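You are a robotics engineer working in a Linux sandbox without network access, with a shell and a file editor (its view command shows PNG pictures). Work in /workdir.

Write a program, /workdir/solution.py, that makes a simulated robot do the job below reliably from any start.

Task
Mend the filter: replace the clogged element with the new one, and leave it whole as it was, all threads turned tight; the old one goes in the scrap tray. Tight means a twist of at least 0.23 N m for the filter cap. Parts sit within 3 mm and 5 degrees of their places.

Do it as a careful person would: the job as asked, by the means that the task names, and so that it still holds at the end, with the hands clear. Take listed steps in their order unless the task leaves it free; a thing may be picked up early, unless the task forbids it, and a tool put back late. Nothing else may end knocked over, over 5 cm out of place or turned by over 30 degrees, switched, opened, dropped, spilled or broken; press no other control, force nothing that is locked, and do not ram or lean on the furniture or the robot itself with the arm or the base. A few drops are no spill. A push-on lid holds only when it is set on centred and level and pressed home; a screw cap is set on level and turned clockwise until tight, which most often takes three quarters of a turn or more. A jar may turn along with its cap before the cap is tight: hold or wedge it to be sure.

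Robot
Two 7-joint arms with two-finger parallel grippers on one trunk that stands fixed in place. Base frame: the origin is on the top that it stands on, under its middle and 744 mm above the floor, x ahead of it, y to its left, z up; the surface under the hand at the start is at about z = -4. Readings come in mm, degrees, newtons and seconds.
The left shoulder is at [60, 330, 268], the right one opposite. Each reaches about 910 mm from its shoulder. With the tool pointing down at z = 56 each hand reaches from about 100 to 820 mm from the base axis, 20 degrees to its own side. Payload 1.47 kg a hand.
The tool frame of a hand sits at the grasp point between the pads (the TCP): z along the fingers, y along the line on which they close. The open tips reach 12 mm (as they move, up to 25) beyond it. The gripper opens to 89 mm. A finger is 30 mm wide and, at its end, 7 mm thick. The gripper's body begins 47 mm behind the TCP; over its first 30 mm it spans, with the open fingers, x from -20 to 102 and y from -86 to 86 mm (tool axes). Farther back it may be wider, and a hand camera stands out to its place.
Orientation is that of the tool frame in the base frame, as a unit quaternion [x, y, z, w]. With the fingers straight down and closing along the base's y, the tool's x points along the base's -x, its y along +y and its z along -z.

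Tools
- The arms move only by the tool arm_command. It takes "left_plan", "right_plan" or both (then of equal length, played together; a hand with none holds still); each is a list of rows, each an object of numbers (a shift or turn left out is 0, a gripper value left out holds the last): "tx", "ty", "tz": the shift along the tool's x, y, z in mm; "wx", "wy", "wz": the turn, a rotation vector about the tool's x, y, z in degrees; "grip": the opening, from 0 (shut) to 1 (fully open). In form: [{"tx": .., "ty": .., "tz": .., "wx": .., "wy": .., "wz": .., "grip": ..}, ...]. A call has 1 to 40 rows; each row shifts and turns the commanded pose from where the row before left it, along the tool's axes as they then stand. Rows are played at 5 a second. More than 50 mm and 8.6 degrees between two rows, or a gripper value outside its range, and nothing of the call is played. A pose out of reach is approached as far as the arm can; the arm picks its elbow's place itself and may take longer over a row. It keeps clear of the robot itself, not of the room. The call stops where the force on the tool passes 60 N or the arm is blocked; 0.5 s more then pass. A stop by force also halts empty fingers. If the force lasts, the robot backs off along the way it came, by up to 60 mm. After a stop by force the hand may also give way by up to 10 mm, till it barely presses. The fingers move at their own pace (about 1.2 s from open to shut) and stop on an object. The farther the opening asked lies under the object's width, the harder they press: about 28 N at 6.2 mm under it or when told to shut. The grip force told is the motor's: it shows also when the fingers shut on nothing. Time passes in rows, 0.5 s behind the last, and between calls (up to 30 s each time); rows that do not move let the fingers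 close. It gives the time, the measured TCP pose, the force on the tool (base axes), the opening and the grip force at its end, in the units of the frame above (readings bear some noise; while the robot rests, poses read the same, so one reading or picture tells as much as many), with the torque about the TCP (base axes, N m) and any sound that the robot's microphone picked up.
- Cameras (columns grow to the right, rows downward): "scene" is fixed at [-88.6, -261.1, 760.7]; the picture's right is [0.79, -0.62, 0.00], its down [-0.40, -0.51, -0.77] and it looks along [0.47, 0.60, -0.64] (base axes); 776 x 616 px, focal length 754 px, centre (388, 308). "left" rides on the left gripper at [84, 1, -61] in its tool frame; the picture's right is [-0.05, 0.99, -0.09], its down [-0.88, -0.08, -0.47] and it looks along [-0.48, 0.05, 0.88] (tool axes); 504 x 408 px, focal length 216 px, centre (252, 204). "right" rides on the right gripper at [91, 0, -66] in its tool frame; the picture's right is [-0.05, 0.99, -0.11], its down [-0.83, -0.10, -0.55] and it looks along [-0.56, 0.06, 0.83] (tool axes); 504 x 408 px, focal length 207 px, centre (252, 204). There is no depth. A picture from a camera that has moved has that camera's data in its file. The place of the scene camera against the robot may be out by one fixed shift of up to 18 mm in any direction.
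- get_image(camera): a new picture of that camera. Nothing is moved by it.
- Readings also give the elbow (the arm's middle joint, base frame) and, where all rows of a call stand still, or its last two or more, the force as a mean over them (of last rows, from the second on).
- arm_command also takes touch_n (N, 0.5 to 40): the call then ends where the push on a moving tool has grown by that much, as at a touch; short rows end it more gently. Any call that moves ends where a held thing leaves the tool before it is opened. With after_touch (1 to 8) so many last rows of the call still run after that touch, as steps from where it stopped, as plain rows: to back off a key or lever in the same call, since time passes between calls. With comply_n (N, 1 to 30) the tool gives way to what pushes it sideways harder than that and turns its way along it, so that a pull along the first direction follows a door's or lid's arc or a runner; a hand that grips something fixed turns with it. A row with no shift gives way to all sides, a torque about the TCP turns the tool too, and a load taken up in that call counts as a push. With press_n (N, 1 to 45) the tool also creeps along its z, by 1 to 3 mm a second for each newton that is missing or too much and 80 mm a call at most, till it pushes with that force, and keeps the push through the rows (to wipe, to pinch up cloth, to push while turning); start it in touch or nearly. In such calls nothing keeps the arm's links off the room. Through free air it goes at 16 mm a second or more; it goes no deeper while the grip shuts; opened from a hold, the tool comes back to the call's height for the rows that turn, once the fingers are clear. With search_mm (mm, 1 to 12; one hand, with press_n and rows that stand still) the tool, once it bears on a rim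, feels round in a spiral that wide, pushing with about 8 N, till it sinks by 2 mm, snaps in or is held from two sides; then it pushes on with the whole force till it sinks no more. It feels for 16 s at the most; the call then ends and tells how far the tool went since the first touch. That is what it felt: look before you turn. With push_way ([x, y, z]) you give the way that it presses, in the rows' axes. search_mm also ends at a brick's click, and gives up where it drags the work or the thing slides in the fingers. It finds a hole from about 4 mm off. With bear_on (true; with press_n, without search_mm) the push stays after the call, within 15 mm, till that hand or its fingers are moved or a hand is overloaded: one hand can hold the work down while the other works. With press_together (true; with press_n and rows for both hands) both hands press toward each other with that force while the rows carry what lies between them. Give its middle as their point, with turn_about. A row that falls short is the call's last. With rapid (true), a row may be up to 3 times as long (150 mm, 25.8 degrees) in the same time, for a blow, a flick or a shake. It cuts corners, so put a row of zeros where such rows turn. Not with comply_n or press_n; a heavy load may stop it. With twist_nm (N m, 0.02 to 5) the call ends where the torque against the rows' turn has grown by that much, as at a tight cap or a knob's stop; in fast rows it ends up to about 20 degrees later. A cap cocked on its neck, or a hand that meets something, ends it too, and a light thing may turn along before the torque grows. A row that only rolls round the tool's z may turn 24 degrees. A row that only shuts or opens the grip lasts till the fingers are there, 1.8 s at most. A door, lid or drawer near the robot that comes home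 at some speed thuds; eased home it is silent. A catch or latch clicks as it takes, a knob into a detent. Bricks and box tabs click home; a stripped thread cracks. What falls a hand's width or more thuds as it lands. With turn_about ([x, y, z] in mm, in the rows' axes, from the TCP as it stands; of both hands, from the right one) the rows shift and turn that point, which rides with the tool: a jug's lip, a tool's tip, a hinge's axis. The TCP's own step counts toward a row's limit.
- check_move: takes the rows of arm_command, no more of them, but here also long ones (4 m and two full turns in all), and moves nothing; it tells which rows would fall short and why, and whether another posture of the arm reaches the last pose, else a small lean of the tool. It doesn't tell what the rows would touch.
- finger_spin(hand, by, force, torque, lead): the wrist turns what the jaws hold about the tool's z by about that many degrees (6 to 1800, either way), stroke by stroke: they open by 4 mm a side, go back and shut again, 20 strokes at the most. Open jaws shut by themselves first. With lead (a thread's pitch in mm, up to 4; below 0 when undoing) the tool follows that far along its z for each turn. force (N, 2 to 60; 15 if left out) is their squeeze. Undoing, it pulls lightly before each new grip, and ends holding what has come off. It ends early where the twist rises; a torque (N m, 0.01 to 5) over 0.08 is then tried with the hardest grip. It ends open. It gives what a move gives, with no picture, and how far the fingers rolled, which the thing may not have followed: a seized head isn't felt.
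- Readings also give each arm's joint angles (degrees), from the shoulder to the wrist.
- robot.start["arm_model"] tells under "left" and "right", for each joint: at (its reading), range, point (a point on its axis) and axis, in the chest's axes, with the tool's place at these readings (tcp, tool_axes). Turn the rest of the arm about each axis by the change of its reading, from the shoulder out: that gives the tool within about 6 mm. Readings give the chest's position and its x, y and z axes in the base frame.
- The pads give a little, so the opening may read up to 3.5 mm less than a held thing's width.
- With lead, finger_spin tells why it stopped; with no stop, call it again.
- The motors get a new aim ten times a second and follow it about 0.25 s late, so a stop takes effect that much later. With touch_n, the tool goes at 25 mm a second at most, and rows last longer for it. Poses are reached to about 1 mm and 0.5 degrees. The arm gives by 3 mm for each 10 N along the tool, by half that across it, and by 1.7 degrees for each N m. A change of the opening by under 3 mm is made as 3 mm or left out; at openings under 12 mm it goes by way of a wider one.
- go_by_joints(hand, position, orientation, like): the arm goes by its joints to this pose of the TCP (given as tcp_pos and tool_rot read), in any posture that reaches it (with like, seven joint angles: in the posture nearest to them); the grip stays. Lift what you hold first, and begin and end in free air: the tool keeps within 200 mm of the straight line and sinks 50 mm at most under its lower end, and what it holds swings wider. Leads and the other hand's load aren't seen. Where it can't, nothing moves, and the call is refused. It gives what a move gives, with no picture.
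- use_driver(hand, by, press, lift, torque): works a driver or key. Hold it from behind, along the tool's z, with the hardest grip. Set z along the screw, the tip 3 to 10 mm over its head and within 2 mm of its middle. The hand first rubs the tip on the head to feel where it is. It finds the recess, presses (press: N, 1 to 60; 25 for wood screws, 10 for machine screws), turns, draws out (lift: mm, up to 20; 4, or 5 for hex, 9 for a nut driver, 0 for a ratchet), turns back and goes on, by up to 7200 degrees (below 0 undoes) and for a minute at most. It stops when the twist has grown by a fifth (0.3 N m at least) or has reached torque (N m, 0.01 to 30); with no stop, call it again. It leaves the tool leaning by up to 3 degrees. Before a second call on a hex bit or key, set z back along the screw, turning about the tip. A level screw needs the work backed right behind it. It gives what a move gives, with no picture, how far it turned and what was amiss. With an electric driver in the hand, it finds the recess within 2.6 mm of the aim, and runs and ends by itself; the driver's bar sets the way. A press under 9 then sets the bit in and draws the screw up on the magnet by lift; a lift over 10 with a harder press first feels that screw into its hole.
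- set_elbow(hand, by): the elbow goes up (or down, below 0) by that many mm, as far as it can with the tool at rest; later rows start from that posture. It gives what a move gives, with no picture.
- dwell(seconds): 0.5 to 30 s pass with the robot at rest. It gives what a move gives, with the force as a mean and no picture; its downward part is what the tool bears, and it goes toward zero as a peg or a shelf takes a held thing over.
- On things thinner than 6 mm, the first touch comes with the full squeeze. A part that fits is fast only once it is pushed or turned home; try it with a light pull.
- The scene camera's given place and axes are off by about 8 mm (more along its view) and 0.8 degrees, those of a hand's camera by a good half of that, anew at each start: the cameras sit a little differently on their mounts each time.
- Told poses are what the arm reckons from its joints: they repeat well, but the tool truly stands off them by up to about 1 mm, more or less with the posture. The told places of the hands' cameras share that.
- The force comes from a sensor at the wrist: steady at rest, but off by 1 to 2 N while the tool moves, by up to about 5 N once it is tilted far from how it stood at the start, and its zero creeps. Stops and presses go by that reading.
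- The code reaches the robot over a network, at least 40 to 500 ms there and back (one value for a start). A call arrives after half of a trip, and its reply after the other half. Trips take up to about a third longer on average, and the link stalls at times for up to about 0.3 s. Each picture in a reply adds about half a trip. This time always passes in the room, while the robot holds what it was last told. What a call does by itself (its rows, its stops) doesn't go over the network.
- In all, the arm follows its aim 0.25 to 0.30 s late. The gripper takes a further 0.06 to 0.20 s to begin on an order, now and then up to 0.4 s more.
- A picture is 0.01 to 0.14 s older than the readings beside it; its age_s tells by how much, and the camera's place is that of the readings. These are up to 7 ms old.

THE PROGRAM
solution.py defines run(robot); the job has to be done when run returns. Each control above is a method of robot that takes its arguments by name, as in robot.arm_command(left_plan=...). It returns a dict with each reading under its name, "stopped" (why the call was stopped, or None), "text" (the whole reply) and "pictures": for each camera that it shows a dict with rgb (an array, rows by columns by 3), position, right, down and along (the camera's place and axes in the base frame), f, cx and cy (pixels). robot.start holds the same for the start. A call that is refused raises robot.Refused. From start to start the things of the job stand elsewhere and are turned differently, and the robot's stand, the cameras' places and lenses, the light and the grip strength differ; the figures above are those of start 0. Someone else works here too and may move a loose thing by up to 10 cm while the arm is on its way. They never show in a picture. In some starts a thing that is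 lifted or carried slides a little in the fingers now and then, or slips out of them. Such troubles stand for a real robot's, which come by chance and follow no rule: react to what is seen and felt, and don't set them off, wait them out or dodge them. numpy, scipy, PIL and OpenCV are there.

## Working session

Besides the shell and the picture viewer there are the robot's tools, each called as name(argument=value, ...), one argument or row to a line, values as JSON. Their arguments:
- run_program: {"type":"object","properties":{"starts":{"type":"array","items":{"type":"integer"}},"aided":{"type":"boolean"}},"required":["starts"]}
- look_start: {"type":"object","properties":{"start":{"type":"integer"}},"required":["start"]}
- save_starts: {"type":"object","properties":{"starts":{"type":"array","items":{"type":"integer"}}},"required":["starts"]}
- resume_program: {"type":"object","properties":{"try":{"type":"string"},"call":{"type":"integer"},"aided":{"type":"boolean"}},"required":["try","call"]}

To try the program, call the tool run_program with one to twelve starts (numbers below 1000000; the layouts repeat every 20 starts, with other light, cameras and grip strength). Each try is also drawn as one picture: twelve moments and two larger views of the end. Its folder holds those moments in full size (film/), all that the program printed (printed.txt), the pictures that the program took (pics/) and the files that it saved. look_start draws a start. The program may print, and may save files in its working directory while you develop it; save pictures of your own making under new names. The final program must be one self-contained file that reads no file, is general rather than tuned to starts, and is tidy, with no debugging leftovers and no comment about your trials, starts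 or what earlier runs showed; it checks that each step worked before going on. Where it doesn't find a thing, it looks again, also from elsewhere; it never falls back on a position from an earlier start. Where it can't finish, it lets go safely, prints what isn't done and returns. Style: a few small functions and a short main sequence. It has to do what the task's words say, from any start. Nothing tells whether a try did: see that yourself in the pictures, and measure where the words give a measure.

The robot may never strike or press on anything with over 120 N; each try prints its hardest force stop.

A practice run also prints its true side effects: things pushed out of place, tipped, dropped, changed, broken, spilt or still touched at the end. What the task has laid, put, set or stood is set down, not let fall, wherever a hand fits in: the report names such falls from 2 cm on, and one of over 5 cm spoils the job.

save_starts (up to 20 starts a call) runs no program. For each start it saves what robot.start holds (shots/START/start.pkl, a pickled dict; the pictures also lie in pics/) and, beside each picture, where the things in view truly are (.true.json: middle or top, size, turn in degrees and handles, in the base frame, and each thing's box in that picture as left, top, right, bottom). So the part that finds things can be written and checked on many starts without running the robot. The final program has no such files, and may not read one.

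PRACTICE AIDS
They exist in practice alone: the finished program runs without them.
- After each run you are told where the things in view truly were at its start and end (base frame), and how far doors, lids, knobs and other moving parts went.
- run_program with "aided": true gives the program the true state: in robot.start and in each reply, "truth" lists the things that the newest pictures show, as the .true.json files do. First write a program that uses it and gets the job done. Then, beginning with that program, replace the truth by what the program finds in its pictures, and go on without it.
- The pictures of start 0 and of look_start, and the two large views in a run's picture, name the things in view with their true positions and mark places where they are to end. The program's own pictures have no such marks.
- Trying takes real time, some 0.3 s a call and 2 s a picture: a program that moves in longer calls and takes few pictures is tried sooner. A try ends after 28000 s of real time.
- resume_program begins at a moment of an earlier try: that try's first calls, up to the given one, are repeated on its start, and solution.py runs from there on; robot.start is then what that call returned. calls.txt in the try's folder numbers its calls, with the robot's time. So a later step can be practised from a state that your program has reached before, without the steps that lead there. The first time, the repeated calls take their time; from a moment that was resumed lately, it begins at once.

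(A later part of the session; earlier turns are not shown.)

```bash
                return True
        except (Mishap, arm.robot.Refused) as trouble:
            print(f"Trying again: {trouble}")
            regain(arm)
    return False


def withdraw(arm, bench):
    """Set down what is held, let go and lift the hand clear."""
    if arm.hold:
        set_aside(arm, bench)
    arm.rise(max(300 - arm.pos[2], 0), step=25)
    arm.grip(OPEN)
    return True


def run(robot):
    arm, bench = Arm(robot), Bench()
    park_left_arm(robot)
    steps = [("find the filter, the new element and the tray", take_stock),
             ("unscrew the cap", unscrew),
             ("take off the cap", park, bench.cap),
             ("take off the retainer", park, bench.retainer),
             ("take off the strainer", park, bench.strainer),
             ("put the clogged element in the scrap tray", scrap, bench.old),
             ("fit the new element", install, bench.new),
             ("refit the strainer", install, bench.strainer),
             ("refit the retainer", install, bench.retainer),
             ("set the cap on", install, bench.cap),
             ("screw the cap tight", screw_on)]
    while steps and persist(arm, bench, *steps[0][1:]):
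        steps.pop(0)
    persist(arm, bench, withdraw)
    print("Not done: " + "; ".join(step[0] for step in steps) if steps else "The filter is mended.")
E
python - <<'E'
s=open('/workdir/src/40_see.py').read()
a=s.index('def best_match('); b=s.index('def disc(')
s=s[:a]+'''def best_match(views, part, middles, axes, loose=True):
    """The likeliest of these poses, improved by random trials; a loose part may also rise and tilt."""
    votes = sum(sample(view.clear * np.clip(cv2.dilate(view.colours[part.shape.colour], disc(7)) - 0.5, -0.5, 1),
                       view.project(middles)) for view in views)
    seen = sum(sample(view.clear, view.project(middles)) for view in views)
    coloured = np.argsort(-votes / (seen + 0.2))[:8000]
    middles, axes = middles[coloured], np.broadcast_to(axes, middles.shape)[coloured]
    for spread in (0.3, 0.2, 0.12, 0.07, 0.04, 0):
        best = np.argsort(-likeness(views, part, middles, axes))[:30]
        middles, axes = np.tile(middles[best], (30, 1)), np.tile(axes[best], (30, 1))
        noise = RANDOM.normal(0, spread, (2, len(middles) - len(best), 3))
        middles[len(best):] += noise[0] * part.radius * [0.6, 0.6, 0.6 * loose]
        axes[len(best):] = unit(axes[len(best):] + noise[1] * loose)
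    return part.at(middles[0], axes[0])


'''+s[b:]
open('/workdir/src/40_see.py','w').write(s)
s=open('/workdir/src/20_parts.py').read()
s=s.replace('''along it
''','''along it
TIGHT = 0.48                # the twist with which it is closed; it needs 0.23
''',1)
open('/workdir/src/20_parts.py','w').write(s)
E
cat > dev/t4.py <<'E'
exec(open('/workdir/dev/off.py').read())
import time
ims=[]
for d in sorted(glob.glob('/workdir/runs/'+sys.argv[1]+'*')):
    cam=camera_of(d); ps=[load(f) for f in sorted(glob.glob(d+'/0*.pkl'))[:4]]
    views=[View(p,cam,p['width']) for p in ps]; T=ps[-1]['truth']
    t=time.time(); b=Bench(); b.chart(views); t1=time.time()
    M=CELLS[~b.bulky]+UP*105; b.set_filter(best_match(views,b.cap,M,UP,False)); t2=time.time()
    b.new.move_to(b.search(views,b.new)); t3=time.time()
    lk=lambda p: likeness(views,p,p.middle[None],p.axis[None])
    c2=best_match(views,b.cap,M[length(M-b.cap.middle)>70],UP,False)
    h=b.heights(); bk=b.bulky.copy(); b.bulky|=length(CELLS-b.new.middle*[1,1,0])<60; n2=b.search(views,b.new)
    print(d[-7:],'tray',b.tray[0][:2]-T['diesel scrap']['top'][:2],wrap(b.tray[1]-T['diesel scrap']['yaw'],180),'cap',(b.cap.middle-T['filter cap']['centre']).round(),lk(b.cap),lk(c2),'new',(b.new.middle-T['new element']['centre']).round(),round(b.new.tilt),lk(b.new),lk(n2),(n2.middle-b.cap.middle).round(),np.diff([t,t1,t2,t3]))
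    im=np.dstack([b.bare*120+np.sqrt(h)*7,b.bare*120+np.sqrt(h)*9*~bk,b.bare*120]).astype(np.uint8)
    o=T['leaflet']; box=cv2.boxPoints((o['centre'][:2],o['size'][:2],o['yaw'])); cv2.polylines(im,[cell_of(np.c_[box,[0]*4])],True,(0,100,255))
    ims.append(cv2.resize(im,None,fx=1.9,fy=1.9,interpolation=cv2.INTER_NEAREST))
sheet(ims,4)
E
python dev/t4.py 010
```

```text
start21 0.9719910812618862 69.39999999999999 71.39983209506566 61.0
start23 1.0648204031370305 75.7 71.0918008116513 69.0
start24 0.9214668801894129 63.400000000000006 68.80334102400703 57.0
start31 0.9935100795924681 71.19999999999999 71.66510080019098 63.0
start33 1.0121662039272985 71.19999999999999 70.34417838072186 64.0
[158.0, 118.0] 74.0 61.0; [165.0, 123.0] 76.0 61.0; [167.0, 124.0] 78.0 63.0; [162.0, 116.0] 74.0 59.0; [158.0, 131.0] 79.0 64.0; [162.0, 117.0] 73.0 60.0; [164.0, 134.0] 80.0 63.0; [150.0, 119.0] 82.0 68.0; [142.0, 126.0] 83.0 69.0; [145.0, 117.0] 72.0 57.0; [157.0, 123.0] 80.0 64.0; [152.0, 118.0] 79.0 63.0; _start0 tray [-4.  8.] -1.0 cap [-4. -8.  2.] [0.71] [0.53] new [-4. -1. 11.] 10 [0.91] [0.68] [ 12.  37. -97.] [0.3  0.31 0.34]
_start1 tray [2. 2.] 0.0 cap [ 4. -2. -4.] [0.78] [0.52] new [-1.  2. -1.] 4 [1.] [0.61] [-174. -640.  -84.] [0.29 0.28 0.33]
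start11 tray [-3. -4.] 3.0 cap [-10.  -5.  -2.] [0.78] [0.58] new [-0. -5. -1.] 4 [1.] [0.71] [241.  11. -83.] [0.29 0.29 0.33]
start12 tray [ 0. -2.] 1.0 cap [-3.  0.  6.] [0.71] [0.39] new [-2.  4. -5.] 3 [0.89] [0.62] [-170. -187.  -89.] [0.29 0.28 0.31]
start13 tray [-3. -2.] -2.0 cap [-1. -0. -8.] [0.76] [0.49] new [-0. -2.  4.] 14 [0.87] [0.81] [-212.  -40.  -89.] [0.29 0.29 0.34]
start15 tray [ 5. -2.] 0.0 cap [ 5. -8.  7.] [0.67] [0.43] new [ 4. -3.  4.] 3 [1.] [0.6] [ 352. -586.  -79.] [0.28 0.27 0.32]
start17 tray [-7.  1.] -1.0 cap [-3. -5.  0.] [0.94] [0.52] new [-2. -3.  9.] 9 [1.] [0.67] [-281. -637.  -90.] [0.29 0.27 0.33]
_start2 tray [0. 2.] 1.0 cap [-2.  4. -9.] [0.82] [0.37] new [ 0. -2. 14.] 4 [0.76] [0.64] [-115.  201.  -81.] [0.29 0.27 0.31]
_start3 tray [1. 4.] -3.0 cap [ 1.  2. -8.] [0.9] [0.49] new [  1.   2. -11.] 1 [0.97] [0.82] [548. 525. -65.] [0.29 0.28 0.34]
_start4 tray [-5.  2.] -1.0 cap [ -2. -11.   9.] [0.78] [0.48] new [ 1.  1. 13.] 2 [0.83] [0.75] [-212. -101.  -85.] [0.29 0.28 0.32]
_start6 tray [-1.  2.] 1.0 cap [ 2. -0. -7.] [0.91] [0.42] new [  0.   2. -12.] 10 [1.] [0.56] [ 264. -594.  -72.] [0.28 0.27 0.3 ]
_start9 tray [0. 2.] 0.0 cap [-1.  0. -1.] [0.74] [0.33] new [ 2. -2.  2.] 1 [0.87] [0.55] [-131. -648.  -78.] [0.28 0.29 0.31]
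```

View /workdir/pics/t.png

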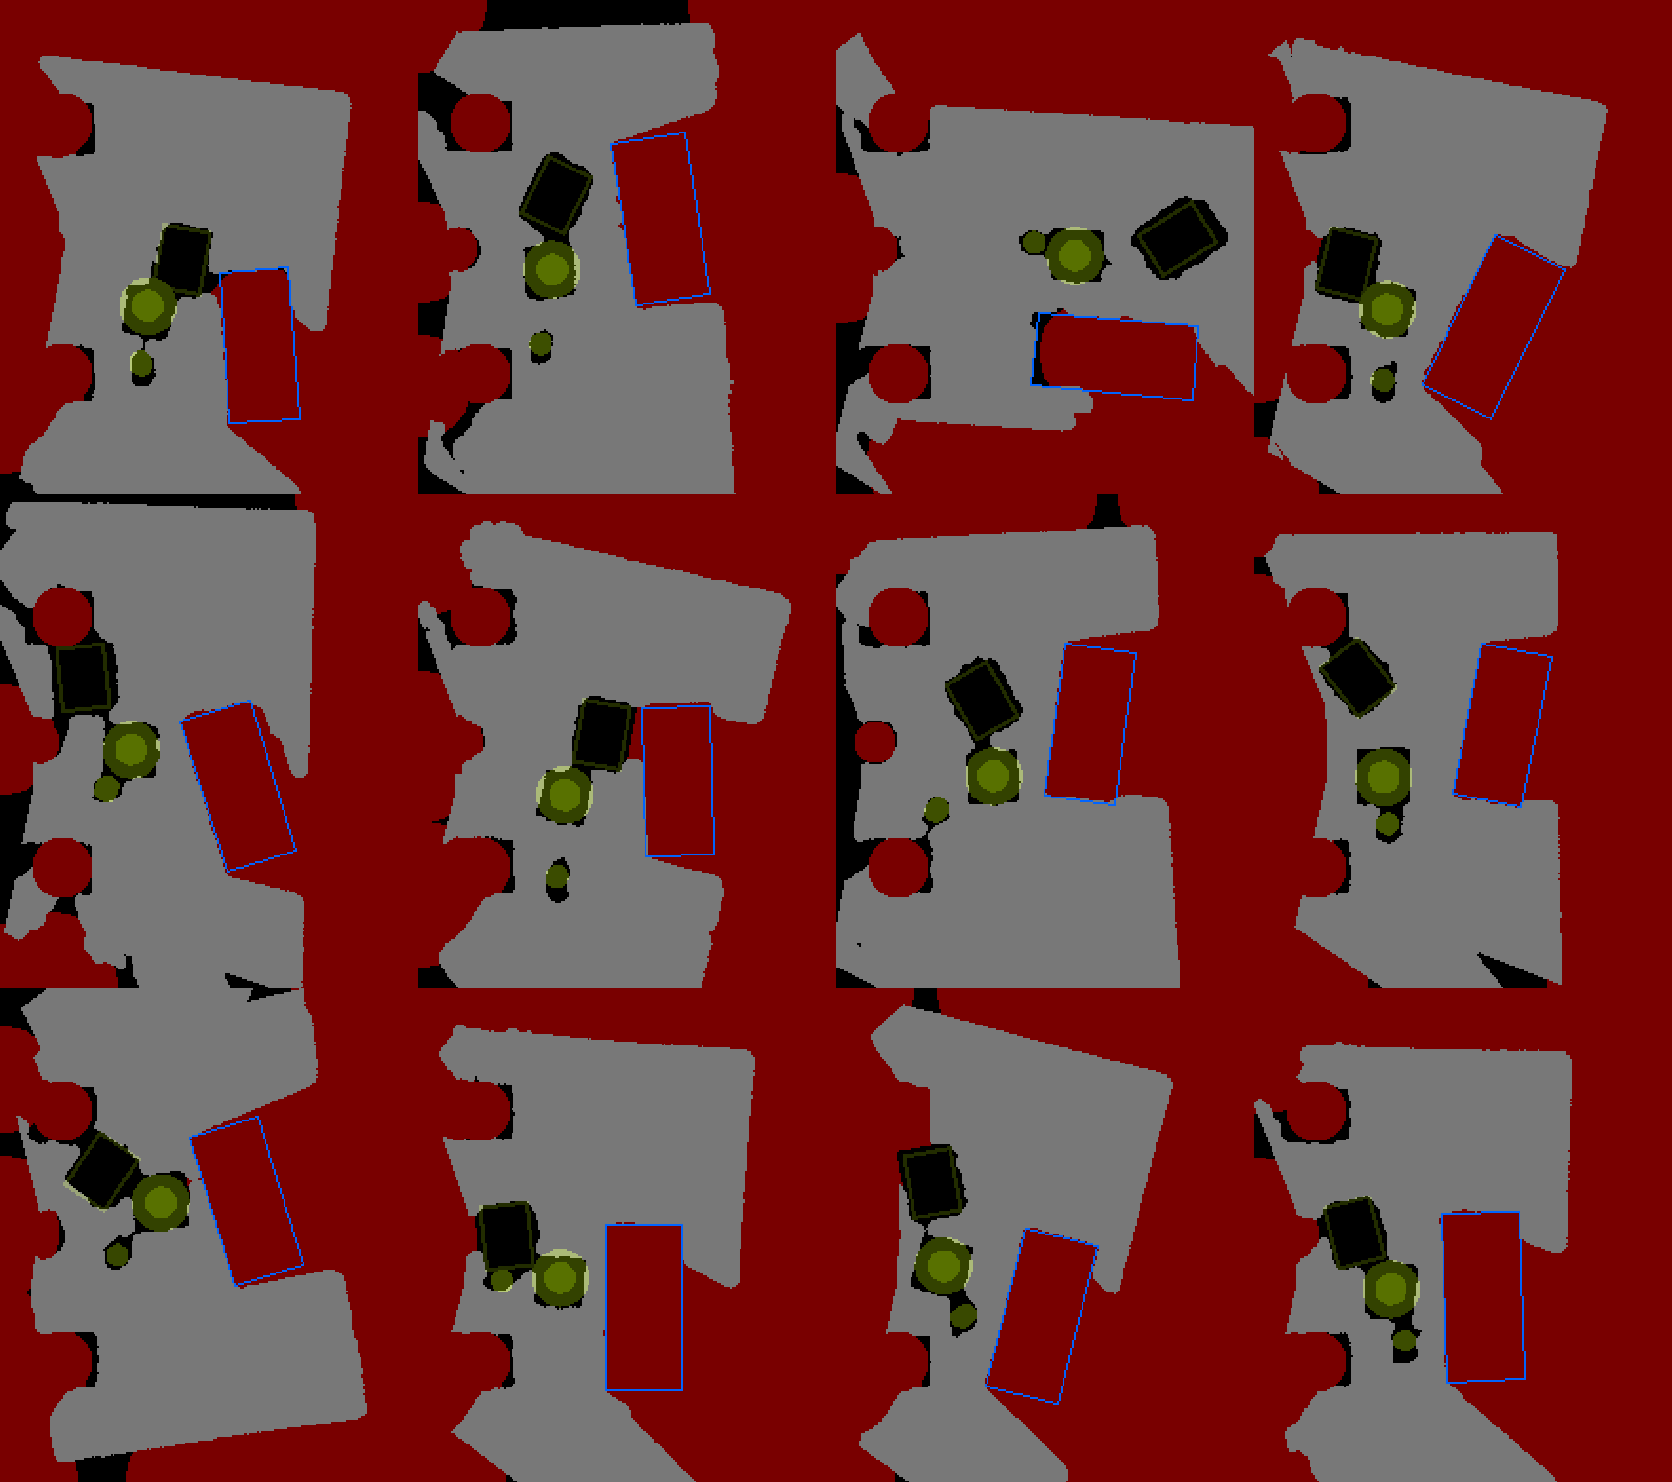

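```bash
cd /workdir && wc -l src/*.py dev/hook.py && cat src/10_head.py src/20_parts.py src/40_see.py
```

```text
   97 src/10_head.py
   91 src/20_parts.py
  217 src/40_see.py
  119 src/45_bench.py
   81 src/50_arm.py
   56 src/60_move.py
  105 src/70_find.py
  225 src/80_handle.py
   49 src/90_run.py
   34 dev/hook.py
 1074 total
"""Replace the element of a diesel fuel filter with the right arm and its hand camera.

Units are mm, degrees, N and N m in the base frame. A hand pose is (x, y, z, yaw, lean): yaw is the
heading of the camera's side of the hand, lean its tilt from the vertical about the closing line.
"""
from copy import copy
from dataclasses import dataclass
from itertools import product

import cv2
import numpy as np
from scipy.spatial.transform import Rotation

UP = np.array([0.0, 0.0, 1.0])
OPEN = 89.0                                 # widest opening of the gripper
YAWS = np.arange(-135.0, 136.0, 15.0)       # what the wrist allows, counted from the arm's own heading
LEANS = (0.0, -15.0, 15.0, -25.0, 30.0, 45.0, 65.0)
RANDOM = np.random.default_rng(0)


class Mishap(Exception):
    """Something didn't go as planned."""


# ---------------------------------------------------------------- geometry

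def wrap(angle, period=360.0):
    return (angle + period / 2) % period - period / 2


def length(v):
    return np.linalg.norm(v, axis=-1)


def unit(v):
    return v / (length(v)[..., None] + 1e-9)


def dot(a, b):
    return np.sum(a * b, axis=-1, keepdims=True)


def heading(v):
    return np.degrees(np.arctan2(v[..., 1], v[..., 0]))


def compass(angle):
    """Level unit vectors with the given headings."""
    a = np.radians(angle)
    return np.stack([np.cos(a), np.sin(a), np.zeros_like(a)], axis=-1)


def attitude(yaw, lean=0.0):
    return Rotation.from_euler("ZXY", np.stack(np.broadcast_arrays(yaw, 180.0, lean), axis=-1), degrees=True)


def aim(point, yaw, lean, offset):
    """The hand pose that brings the offset, given in tool axes, onto the point."""
    return np.r_[point - attitude(yaw, lean).apply(offset), yaw, lean]


def raised(pose, by):
    return pose + np.array([0, 0, by, 0, 0])


def stages(poses, step, turn):
    """The straight way through the poses, cut into steps of at most so many mm and degrees."""
    counts = [max(1, length(d[:3]) / step, length(d[3:]) / turn) for d in np.diff(poses, axis=0)]
    return np.vstack([np.linspace(a, b, int(np.ceil(n)) + 1)[1:] for a, b, n in zip(poses, poses[1:], counts)])


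def tip_reach(opening):
    """How far the finger tips stand beyond the TCP; they swing on links of 55 mm."""
    return np.sqrt(55.0 ** 2 - (opening / 2 - 9.0) ** 2) - 30.0


def box_corners(spans):
    """Per span (half width in x, from y, to y, from z, to z) the corners of that box and of its mirror image."""
    return np.array([list(product((-half, half), (sign * y0, sign * y1), (z0, z1)))
                     for half, y0, y1, z0, z1 in spans for sign in (-1, 1)])


def gripper_boxes(opening):
    """Boxes round the fingers, their links and the gripper's body, in tool axes."""
    side, tip = opening / 2, tip_reach(opening)
    return box_corners([(16, side - 1, side + 8, tip - 20, tip + 1), (17, side - 1, side + 17, tip - 55, tip - 15),
                        (20, side - 3, side + 30, tip - 70, tip - 48), (22, 0, side + 42, -90, tip - 62),
                        (38, 0, 62, -110, -52)])


def hand_points(opening):
    """Points on the gripper, the camera and the wrist, in tool axes."""
    camera = list(product((70, 104), (-48, 0, 48), (-47,)))
    wrist = box_corners([(45, 0, 45, -170, -250)])
    return np.vstack([*gripper_boxes(opening), camera, *wrist])


# ---------------------------------------------------------------- the filter's parts

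@dataclass(frozen=True)
class Shape:
    """A round part at the filter's nominal size; heights count from its foot."""
    radius: float
    body: float             # height without the boss or hex head
    height: float
    seat: float = 0.0       # height of its foot over the table when it is set on the filter
    pinch: float = 0.0      # height at which the fingers take it
    width: float = 0.0      # and its width there
    colour: str = ""
    rims: tuple = ()        # (radius, height) of the corners of its profile
    rings: tuple = ()       # (radius, height) of further edges on its foot, side or top


HOUSING = Shape(36.0, 72.0, 72.0)
ELEMENT = Shape(26.5, 72.0, 76.8, 42.0, 56.0, 54.0, "dark", ((26.8, 0.0), (26.8, 71.4)), ((6.7, 77.0), (10.0, 0.0)))
STRAINER = Shape(24.0, 12.0, 16.8, 114.0, 6.0, 47.5, "cream", ((24.0, 10.2), (24.0, 11.8)),
                 ((23.5, 1.6), (6.6, 17.0), (10.0, 0.0)))
RETAINER = Shape(18.0, 13.0, 13.0, 126.0, 6.5, 36.0, "red", ((17.8, 0.4), (17.7, 11.9)), ((10.0, 0.0),))
CAP = Shape(40.0, 86.3, 98.4, 71.0, 93.0, 37.5, "dark", ((38.8, -0.3), (39.0, 78.3), (32.0, 86.3)))
PITCH = 3.0                 # of the cap's thread
THREAD = 9.0                # how far the cap sinks along it
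TIGHT = 0.48                # the twist with which it is closed; it needs 0.23


@dataclass(eq=False)
class Part:
    """A part and where it is believed to be: the middle of its body, and its axis from foot to top."""
    name: str
    shape: Shape
    middle: np.ndarray = None
    axis: np.ndarray = None
    scale: float = 1.0

    @property
    def radius(self):
        return self.shape.radius * self.scale

    @property
    def half(self):
        return self.shape.body * self.scale / 2

    @property
    def width(self):
        return self.shape.width * self.scale

    @property
    def tilt(self):
        return np.degrees(np.arccos(np.clip(self.axis[2], -1, 1)))

    @property
    def drop(self):
        """How far its lowest point lies under its middle."""
        return self.half * abs(self.axis[2]) + self.radius * length(self.axis[:2])

    def pitch(self, yaw):
        """Its tilt toward a heading."""
        return np.degrees(np.arctan2(self.axis @ compass(yaw), self.axis[2]))

    def point(self, height):
        """The point of its axis at a nominal height."""
        return self.middle + self.axis * (height * self.scale - self.half)

    def surface(self, margin=0.0):
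        """Points on its side."""
        u = unit(np.cross(self.axis, [0.8, 0.0, 0.6]))
        ring = compass(np.arange(0.0, 360.0, 20.0)) @ [u, np.cross(self.axis, u), self.axis]
        heights = np.linspace(0, self.shape.body, 4)[:, None, None]
        return (self.point(heights) + ring * (self.radius + margin)).reshape(-1, 3)

    def at(self, middle, axis=UP, scale=None):
        return Part(self.name, self.shape, middle, axis, scale or self.scale)

    def move_to(self, other):
        self.middle, self.axis, self.scale = other.middle, other.axis, other.scale


@dataclass
class Hold:
    """How a part sits in the fingers."""
    part: Part
    middle: np.ndarray      # in tool axes
    upright: float          # the hand's lean at which the part stands upright
    exact: bool = False     # known well enough to fit the part

    def placed(self, tcp, rot):
        return self.part.at(tcp + rot.apply(self.middle), (rot * attitude(0, self.upright).inv()).apply(UP))


# ---------------------------------------------------------------- seeing

@dataclass
class Camera:
    """The hand camera's told place and axes on the tool, their error (shift, turn) and the table's colour to it."""
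    place: np.ndarray
    axes: np.ndarray
    error: np.ndarray
    table: np.ndarray = None


class View:
    """A picture of the hand camera, with colours relative to the table's."""

    def __init__(self, picture, camera, opening):
        self.camera = camera
        if camera.table is None:
            camera.table = np.median(picture["rgb"][40:240, 100:400], axis=(0, 1)).astype(np.float32)
        self.focal, self.centre = picture["f"], np.array([picture["cx"], picture["cy"]]) - 0.5
        self.told_eye = np.array(picture["position"], float)
        self.told_axes = np.array([picture["right"], picture["down"], picture["along"]], float)
        self.rot = Rotation.from_matrix(self.told_axes.T @ camera.axes)
        self.tcp = self.told_eye - self.rot.apply(camera.place)
        self.rgb = (cv2.GaussianBlur(picture["rgb"].astype(np.float32), (0, 0), 0.7) + 4) / (camera.table + 4)
        self.clear = np.ones(self.rgb.shape[:2], np.float32)
        self.cover(self.tcp + self.rot.apply(box) for box in gripper_boxes(opening))
        r, g, b = cv2.split(self.rgb)
        amber = np.clip(np.log(np.minimum(r, g) / b) - 0.15, 0, 0.5)
        cool = np.maximum(np.maximum(g, b) - r - 0.04, 0)
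        self.colours = {"dark": -np.log(np.maximum(b + 2.5 * cool, 0.4)) / 0.35,
                        "red": np.log(r / np.maximum(g, 2 * g - b)) / 0.35,
                        "cream": np.log(np.maximum(np.minimum(g, r), 3 * amber)) / 0.12}

    @property
    def eye(self):
        return self.told_eye + self.rot.apply(self.camera.error[:3])

    def project(self, points):
        axes = Rotation.from_rotvec(self.camera.error[3:], degrees=True).as_matrix() @ self.told_axes
        local = (points - self.eye) @ axes.T
        return self.centre + self.focal * local[..., :2] / np.maximum(local[..., 2:], 1.0)

    def cover(self, bodies):
        """Mark what these bodies, each given by points, hide."""
        self.clear = self.clear.copy()
        for points in filter(len, bodies):
            cv2.fillConvexPoly(self.clear, cv2.convexHull(self.project(points).round().astype(np.int32)), 0)
        return self


def sample(image, pixels):
    """The image's values at fractional pixels; zero outside it."""
    flat = pixels.reshape(-1, 2).astype(np.float32)
    padded = np.resize(flat, (len(flat) // 1000 + 1, 1000, 2))
    values = cv2.remap(image, padded, None, cv2.INTER_LINEAR)
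    return values.reshape(-1, *image.shape[2:])[:len(flat)].reshape(pixels.shape[:-1] + image.shape[2:])


def edges(part, eye):
    """Points on a part's edges, the edge's direction there, and its kind: 1 outline, 0 inner, -1 unseen."""
    sight = (eye - part.point(0)) / part.scale
    level = sight @ part.axis
    out = sight - level * part.axis
    u = unit(out)
    v = np.cross(part.axis, u)
    angle = np.radians(np.arange(-177.0, 180.0, 6.0))
    radial = np.outer(np.cos(angle), u) + np.outer(np.sin(angle), v)
    rims, rings = part.shape.rims, part.shape.rings
    profile = ((0, rims[0][1]), *rims, (0, rims[-1][1]))
    facing = [(h1 - h0) * (radial @ out - r0) > (r1 - r0) * (level - h0) for (r0, h0), (r1, h1) in zip(profile, profile[1:])]
    kinds = [np.where(below != above, 1, -1) for below, above in zip(facing, facing[1:])]
    kinds += [np.where(facing[0 if height <= 0 else 1 if height < rims[-1][1] else -1], 0, -1) for _, height in rings]
    points = [part.point(height) + radial * radius * part.scale for radius, height in rims + rings]
    ways = [np.cross(part.axis, radial)] * len(points)
    heights = np.arange(6.0, part.shape.body - 12, 4.0)[:, None]
    limb = np.arccos(min(1.0, part.shape.radius / (length(out) + 1e-6)))
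    for side in (-limb, limb):
        points.append(part.point(heights) + part.radius * (np.cos(side) * u + np.sin(side) * v))
        ways.append(np.tile(part.axis, (len(heights), 1)))
        kinds.append(np.full(len(heights), 1 if limb > 0.3 else -1))
    return np.vstack(points), np.vstack(ways), np.hstack(kinds)


def across(view, points, ways):
    """Pixels of edge points, and the directions across the edge in the picture."""
    pixels = view.project(points)
    along = unit(view.project(points + 0.1 * ways) - pixels)
    return pixels, along[..., ::-1] * [1, -1]


def edge_offsets(view, part, reach):
    """Per edge point: the normal, how far along it the picture shows an edge, how plainly, and a weight."""
    points, ways, kinds = edges(part, view.eye)
    pixels, normals = across(view, points, ways)
    normals *= np.where(dot(normals, pixels - view.project(part.middle)) < 0, -1, 1)
    steps = np.arange(-reach - 1, reach + 1.01, 0.5)
    lines = pixels[:, None] + steps[:, None] * normals[:, None]
    rgb, colour = sample(view.rgb, lines), sample(view.colours[part.shape.colour], lines)
    slope = length(rgb[:, 2:] - rgb[:, :-2])
    if part.shape.colour != "cream":
        slope[(kinds[:, None] == 1) & (colour[:, 2:] > colour[:, :-2])] = 0
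    before, here, after = slope[:, :-2], slope[:, 1:-1], slope[:, 2:]
    peaks = np.where((here >= before) & (here > after), here, 0)
    best = np.arange(len(pixels)), np.argmax(peaks * np.exp(-(steps[2:-2] / reach) ** 2), axis=1)
    offsets = steps[2:-2][best[1]] + 0.25 * np.clip((after - before)[best] / ((2 * here - before - after)[best] + 1e-6), -1, 1)
    seen = (kinds >= 0) & (sample(view.clear, pixels) > 0.99)
    return normals, offsets, np.clip(peaks[best] / 0.08 - 0.25, 0, 1), seen * np.where(kinds == 1, 1.0, 0.5)


def all_offsets(views, part, reach):
    return [np.concatenate(column) for column in zip(*(edge_offsets(view, part, reach) for view in views))]


def fit(views, model, spread, reaches=(5, 4, 3, 2, 2, 2)):
    """The parameters, near zero within their spread, for which the model's edges lie on the pictures' edges."""
    spread = np.array(spread, float)
    x = np.zeros(len(spread))

    def pixels(x):
        part = model(x * spread)
        return np.vstack([view.project(edges(part, view.eye)[0]) for view in views])

    for reach in reaches:
        moved = [pixels(x + step) for step in 1e-3 * np.eye(len(x))]
        now = pixels(x)
        normals, offsets, plainness, weights = all_offsets(views, model(x * spread), reach)
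        slopes = np.hstack([dot(other - now, normals) for other in moved]) / 1e-3
        step = np.zeros(len(x))
        for _ in range(5):
            w = weights * plainness / (1 + ((offsets - slopes @ step) / (0.25 * reach)) ** 2)
            step = np.linalg.solve(slopes.T * w @ slopes + np.eye(len(x)), slopes.T @ (w * offsets) - x)
        x += step
    return model(x * spread)


def refine(views, part, loose=True):
    """The part's pose fitted to the pictures; only a loose part may rise and tilt."""
    spread = [8, 8, 8, 0.2, 0.2, 0.2] if loose else [8, 8, 0, 0, 0, 0]
    return fit(views, lambda x: part.at(part.middle + x[:3], unit(part.axis + x[3:])), spread)


def support(views, part):
    """The weight of the part's edges that the pictures confirm, and of all that they should show."""
    _, offsets, plainness, weights = all_offsets(views, part, 3)
    return np.sum(weights * plainness * np.exp(-(offsets / 1.3) ** 2)), weights.sum()


def agreement(views, part):
    confirmed, expected = support(views, part)
    return confirmed / max(expected, 30)


def best_fit(views, guesses):
    """Of the poses fitted from these guesses, the one that the pictures speak for most."""
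    return max((refine(views, guess) for guess in guesses), key=lambda part: np.dot(support(views, part), [1, -0.35]))


def outline_contrast(view, part, middles, axes):
    """For many poses at once, at points round the outline: how much more of the part's colour is inside."""
    ray = unit(middles - view.eye)
    u = unit(np.cross(ray, view.told_axes[0]))
    angle = np.radians(np.arange(15.0, 360.0, 30.0))[:, None]
    outward = np.cos(angle) * u[:, None] + np.sin(angle) * np.cross(ray, u)[:, None]
    upward = dot(outward, axes[:, None])
    rim = np.sign(upward) * part.half * axes[:, None] + part.radius * unit(outward - upward * axes[:, None])
    rim = np.concatenate([rim, 0.51 * (rim + np.roll(rim, 1, axis=1))], axis=1)
    outward = np.concatenate([outward, unit(outward + np.roll(outward, 1, axis=1))], axis=1)
    margin = outward * (0.12 * part.radius + length(middles - view.eye)[:, None, None] / view.focal)
    colour = view.colours[part.shape.colour]
    inner, core, outer = (view.project(middles[:, None] + r) for r in (rim - margin, 0.6 * rim, rim + margin))
    contrast = np.minimum(sample(colour, inner), sample(colour, core)) - np.maximum(sample(colour, outer), -0.3)
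    return np.clip(contrast, -0.3, 1), (sample(view.clear, inner) > 0.99) & (sample(view.clear, outer) > 0.99)


def likeness(views, part, middles, axes):
    """From 0 to 1: how well the pictures show the part in each of these poses."""
    contrast, seen = np.concatenate([outline_contrast(view, part, middles, axes) for view in views], axis=2)
    return np.sum(contrast * seen, axis=1) / np.maximum(seen.sum(axis=1), 18 * min(len(views), 2))


def best_match(views, part, middles, axes, loose=True):
    """The likeliest of these poses, improved by random trials; a loose part may also rise and tilt."""
    votes = sum(sample(view.clear * np.clip(cv2.dilate(view.colours[part.shape.colour], disc(7)) - 0.5, -0.5, 1),
                       view.project(middles)) for view in views)
    seen = sum(sample(view.clear, view.project(middles)) for view in views)
    coloured = np.argsort(-votes / (seen + 0.2))[:8000]
    middles, axes = middles[coloured], np.broadcast_to(axes, middles.shape)[coloured]
    for spread in (0.3, 0.2, 0.12, 0.07, 0.04, 0):
        best = np.argsort(-likeness(views, part, middles, axes))[:30]
        middles, axes = np.tile(middles[best], (30, 1)), np.tile(axes[best], (30, 1))
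        noise = RANDOM.normal(0, spread, (2, len(middles) - len(best), 3))
        middles[len(best):] += noise[0] * part.radius * [0.6, 0.6, 0.6 * loose]
        axes[len(best):] = unit(axes[len(best):] + noise[1] * loose)
    return part.at(middles[0], axes[0])


def disc(size):
    return cv2.getStructuringElement(cv2.MORPH_ELLIPSE, (size, size))


def bare_table(view):
    """Mask of the large plain areas that have the table's colour."""
    logs = np.log(cv2.GaussianBlur(view.rgb, (0, 0), 1.2))
    grey = logs.mean(axis=2)
    tint = length(logs - grey[..., None])
    plain = (abs(grey + 0.05 - np.median(grey[:240])) < 0.3) & (tint < 0.1) & (cv2.morphologyEx(grey, cv2.MORPH_GRADIENT, disc(5)) < 0.12)
    plain = cv2.morphologyEx((plain * view.clear).astype(np.uint8), cv2.MORPH_CLOSE, disc(3))
    _, labels, stats, _ = cv2.connectedComponentsWithStats(cv2.erode(plain, disc(15)))
    large = (stats[labels, cv2.CC_STAT_AREA] > 3000) & (labels > 0)
    return cv2.dilate(large.astype(np.float32), disc(19))


def green(view):
    r, g, b = cv2.split(view.rgb)
    return view.clear * ((g > 1.17 * r) & (g > 1.08 * b))
```

```bash
cd /workdir && cat src/45_bench.py src/50_arm.py src/60_move.py
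```

```text
# ---------------------------------------------------------------- the bench

CELL = 5.0
CELLS = np.dstack(np.meshgrid(np.arange(-100.0, 1000.0, CELL), np.arange(-650.0, 650.0, CELL), [0.0]))
TRAY = np.array([168.0, 127.0, 24.0])       # its nominal size
TRAY_FLOOR = 4.0
TALL = 300.0                                # the height assumed for things that aren't known
ROBOT_FEET = (((0, 0, 0), 55), ((60, 330, 0), 80), ((60, -330, 0), 80))


def cell_of(points):
    """Columns and rows of the map."""
    return np.clip((points - CELLS[0, 0])[..., :2] / CELL, 0, np.subtract(CELLS.shape[1::-1], 1)).round().astype(np.int32)


def distance_to(mask):
    return CELL * cv2.distanceTransform((~mask).astype(np.uint8), cv2.DIST_L2, 5)


def tray_depth(points, middle, turn):
    """How far inside the tray's rim these points lie."""
    local = (points - middle) @ compass([turn, turn + 90]).T
    return np.min(TRAY[:2] / 2 - abs(local), axis=-1)


class Bench:
    """What is known of the table and the things on it."""

    def __init__(self):
        self.top = 0.0                      # the table's height
        self.bare = self.bulky = None       # maps of free table, and of large things and what wasn't seen
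        self.tray = None                    # the middle of its floor, and its heading
        self.snags = []                     # hand poses that met something unforeseen
        self.housing, self.cap = Part("housing", HOUSING), Part("cap", CAP)
        self.retainer, self.strainer = Part("retainer", RETAINER), Part("strainer", STRAINER)
        self.old, self.new = Part("clogged element", ELEMENT), Part("new element", ELEMENT)

    def others(self, part):
        parts = self.housing, self.cap, self.retainer, self.strainer, self.old, self.new
        return [other for other in parts if other.middle is not None and (part is None or other.name != part.name)]

    def seated(self, part):
        return part.at(self.housing.point(part.shape.seat + part.shape.body / 2), UP, self.housing.scale)

    def set_filter(self, cap):
        """Take the closed filter's place and size from its cap."""
        self.cap.move_to(cap)
        self.new.scale = cap.scale
        self.housing.move_to(cap.at(np.r_[cap.middle[:2], self.top + cap.scale * HOUSING.body / 2]))
        for part in (self.old, self.strainer, self.retainer):
            part.move_to(self.seated(part))

    def chart(self, views):
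        """Map the table, the tray and what else stands about."""
        robot = np.any([length(CELLS - middle) < radius for middle, radius in ROBOT_FEET], axis=0)
        self.bare = ~robot & np.any([sample(bare_table(view), view.project(CELLS + UP * self.top)) > 0.5
                                     for view in views], axis=0)
        if not self.find_tray(views):
            raise Mishap("the scrap tray isn't in sight")
        low = self.bare | (tray_depth(CELLS, *self.tray) > -15)
        self.bulky = robot | (~low & (distance_to(distance_to(low) > 95) < 135))

    def find_tray(self, views):
        votes = sum(sample(2 * green(view) - view.clear, view.project(CELLS + UP * (self.top + TRAY[2] / 2)))
                    for view in views)
        patch, turns = CELLS[:45, :45], np.arange(0.0, 180.0, 4.0)
        floors = [(tray_depth(patch, patch[22, 22], turn) > 0).astype(np.float32) for turn in turns]
        votes = cv2.GaussianBlur(np.clip(votes, -0.5, 1), (0, 0), 1.5)
        scores = np.array([cv2.filter2D(votes, -1, floor / floor.sum()) for floor in floors])
        turn, row, column = np.unravel_index(scores.argmax(), scores.shape)
        if scores.max() > 0.2:
            self.tray = CELLS[row, column] + UP * (self.top + TRAY_FLOOR), turns[turn]
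        return scores.max() > 0.2

    def heights(self, without=None):
        """Map of the heights over the table."""
        heights = np.where(self.bulky, TALL, TRAY[2] * (abs(tray_depth(CELLS, *self.tray) - 2) < 5))
        for part in self.others(without):
            points = np.vstack([part.surface(), part.point(part.shape.height)])
            outline = cv2.fillConvexPoly(np.zeros_like(heights), cv2.convexHull(cell_of(points)), 1.0)
            heights = np.maximum(heights, outline * (points[:, 2].max() - self.top))
        fittings = length((CELLS - self.housing.middle)[..., :2]) < 76 * self.housing.scale
        return np.maximum(heights, 55 * fittings)

    def crowding(self, poses, points, without=None):
        """Per hand pose: how much these points of the tool intrude on a margin round all things."""
        heights = self.heights(without)
        room = np.array([distance_to(heights > level) for level in np.arange(1, TALL + 10, 10)])
        points = poses[:, None, :3] + np.einsum("nij,kj->nki", attitude(poses[:, 3], poses[:, 4]).as_matrix(), points)
        level = np.clip((points[..., 2] - self.top - 8) // 10, 0, len(room) - 1).astype(int)
        column, row = np.moveaxis(cell_of(points), -1, 0)
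        return np.sum(np.clip(1 - room[level, row, column] / 30, 0, 1) ** 3, axis=1)

    def free_places(self, margin, without=None):
        """Points of the table with this much free table round them."""
        free = distance_to(~self.bare | (self.heights(without) > 0) | (tray_depth(CELLS, *self.tray) > 0)) > margin
        return CELLS[::4, ::4][free[::4, ::4]] + UP * self.top

    def screened(self, views, part):
        """The views without what stands before the part."""
        def before(points, view):
            level = (points - part.middle) * [1, 1, 0]
            return points[(points[:, 2] > part.middle[2] - part.drop + 4) & (length(level) > part.radius + 4)
                          & (level @ (view.eye - part.middle) > 0) & ((points - view.eye) @ view.told_axes[2] > 20)]
        return [copy(view).cover(before(other.surface(2), view) for other in self.others(part)) for view in views]

    def search(self, views, part):
        """Where the part is likeliest: standing or lying on the table, or somewhere on the filter."""
        spots = CELLS[~self.bulky] + UP * self.top
        for other in self.others(part):
            if other.shape.colour == part.shape.colour and other.radius >= part.radius:
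                spots = spots[length((spots - other.middle)[:, :2]) > other.radius + 10]
        column = spots[length((spots - self.housing.middle)[:, :2]) < 50]
        groups = [(spots, axis) for axis in (UP, *compass([0, 45, 90, 135]))]
        groups.append((np.vstack([column + UP * z for z in np.arange(5, 150, 6)]), UP))
        poses = np.vstack([np.c_[feet + UP * part.at(None, axis).drop, np.tile(axis, (len(feet), 1))] for feet, axis in groups])
        return best_match(views, part, poses[:, :3], poses[:, 3:])


# ---------------------------------------------------------------- the arm

class Arm:
    """The right arm, its camera and its latest readings."""

    def __init__(self, robot):
        self.robot, self.hold = robot, None
        self.shoulder = np.add(robot.start["chest position"], robot.start["arm_model"]["right"]["point"][0])
        self.read(robot.start)
        picture, to_tool = robot.start["pictures"]["right"], self.rot.inv()
        self.camera = Camera(to_tool.apply(picture["position"] - self.pos),
                             to_tool.apply([picture["right"], picture["down"], picture["along"]]), np.zeros(6))

    def azimuth(self, point):
        return heading(np.asarray(point)[..., :3] - self.shoulder)

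    def read(self, reply):
        self.pos = np.array(reply["right_tcp_pos"], float)
        self.rot = Rotation.from_quat(reply["right_tool_rot"])
        self.opening, self.twist = reply["right_gripper_width"], reply["right_wrist_torque"][2]
        wound = self.azimuth(self.pos) - reply["right_joint angles"][6]
        self.yaw = wound + wrap(heading(self.rot.apply([0, 1, 0])) + 90 - wound)
        self.lean = np.degrees(np.arcsin(self.rot.apply([1, 0, 0])[2]))
        self.pose = np.r_[self.pos, self.yaw, self.lean]

    def rows(self, poses, step=40.0, turn=8.0):
        """Rows that lead from here through the poses."""
        rows, pos, rot = [], self.pos, self.rot
        for pose in stages([self.pose, *poses], step, turn):
            to_tool, rot = rot.inv(), attitude(*pose[3:])
            row = np.r_[to_tool.apply(pose[:3] - pos), (to_tool * rot).as_rotvec(degrees=True)]
            rows.append(dict(zip(("tx", "ty", "tz", "wx", "wy", "wz"), row.tolist())))
            pos = pose[:3]
        return rows

    def play(self, rows, **guard):
        """Play rows; true if they ended at the touch or twist that was asked for."""
        for first in range(0, len(rows), 40):
            reply = self.robot.arm_command(right_plan=rows[first:first + 40], **guard)
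            self.read(reply)
            if reply["stopped"]:
                if "asked" not in reply["stopped"] and "search_mm" not in guard:
                    raise Mishap(reply["stopped"])
                return True
        return False

    def go(self, *poses, step=40.0, turn=8.0, **guard):
        touched = self.play(self.rows(poses, step, turn) + [{}], **guard)
        if not touched and length(self.pose - poses[-1]) > 8:
            raise Mishap("the arm fell short")
        return touched

    def reaches(self, poses):
        return "every row is in reach" in self.robot.check_move(right_plan=self.rows(poses, 120.0, 30.0))["text"]

    def rise(self, by, step=10.0, **guard):
        return self.go(raised(self.pose, by), step=step, **guard)

    def roll(self, by, step=20.0, lead=0.0, **guard):
        count = max(1, int(np.ceil(abs(by) / step)))
        return self.play([{"wz": float(by / count), "tz": float(lead * by / 360 / count)}] * count, **guard)

    def grip(self, opening):
        self.play([{"grip": float(min(opening / OPEN, 1))}])

    def grips(self, part):
        """Shut the fingers; true if they stop at the part's width."""
        self.grip(0)
        return abs(self.opening - part.width) < 5

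    def look(self):
        return View(self.robot.get_image(camera="right")["pictures"]["right"], self.camera, self.opening)


def park_left_arm(robot):
    """Swing the left arm out to its own side, with its elbow away from the work."""
    place = [295.0, 737.0, 400.0]
    robot.go_by_joints(hand="left", position=place, orientation=attitude(180).as_quat().tolist(),
                       like=[-150, 0, 90, 90, 0, 90, 120])


# ---------------------------------------------------------------- finding a way

def strain(arm, poses):
    """Per hand pose: a cost for stretching or cramping the arm, and for leaning or winding the hand."""
    along, out = attitude(poses[:, 3], poses[:, 4]).apply(UP), compass(arm.azimuth(poses))
    wrist = poses[:, :3] - 247 * along - 76 * unit(out - along * dot(out, along)) - arm.shoulder
    lifted = wrist + UP * np.maximum(220 - poses[:, 2:3], 0)
    winding, lean = abs(poses[:, 3] - arm.azimuth(poses)) / 300, abs(poses[:, 4]) / 30
    return (np.maximum(length(lifted) - 590, 0) / 10 + np.maximum(270 - length(wrist), 0) / 30
            + lean + winding * (1 + 2 * lean))


def effort(arm, bench, poses, opening=OPEN, without=None):
    """Per hand pose: the arm's strain and the nearness of other things."""
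    poses = np.array(poses)
    snags = sum(20 * np.exp(-(length(poses - snag) / 35) ** 2) for snag in bench.snags)
    return strain(arm, poses) + 2 * bench.crowding(poses, hand_points(opening), without) + snags


def route(arm, bench, goal):
    """Poses that lead up, and at the lowest clear height to above the goal."""
    points, carried = hand_points(arm.opening), arm.hold and arm.hold.part
    if carried:
        points = np.vstack([points, arm.hold.placed(0, Rotation.identity()).surface()])
    swung = np.r_[goal[:3], arm.yaw + arm.azimuth(goal) - arm.azimuth(arm.pos), goal[4]]
    for z in np.arange(min(arm.pos[2], goal[2], 400), 440, 10):
        way = [raised(pose, max(z - pose[2], 0)) for pose in (arm.pose, swung, goal)]
        if bench.crowding(stages(way, 15, 8), points, carried).max() < 0.3:
            break
    return way


def approach(arm, bench, poses, costs):
    """Go to above the cheapest pose in reach, and return that pose."""
    for index in np.argsort(costs)[:12]:
        way = route(arm, bench, poses[index])
        if arm.reaches([*way, poses[index]]):
            arm.go(way[0], step=8 if arm.hold else 30)
            arm.go(*way[1:], step=25 if arm.hold else 40)
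            return poses[index]
    raise Mishap("there is no pose in reach")


def feel(arm, bench, point):
    """The height of the surface near a point, by a touch with shut fingers."""
    poses = [aim(point + 20 * UP, arm.azimuth(point) + yaw, 0, UP * tip_reach(0)) for yaw in YAWS]
    pose = approach(arm, bench, poses, effort(arm, bench, poses))
    arm.grip(0)
    if arm.go(pose, step=5, touch_n=5) or not arm.rise(-40, step=1.5, touch_n=4):
        raise Mishap("a surface isn't where it seemed to be")
    height = arm.pos[2] - tip_reach(0)
    arm.rise(30)
    arm.grip(OPEN)
    return height
```

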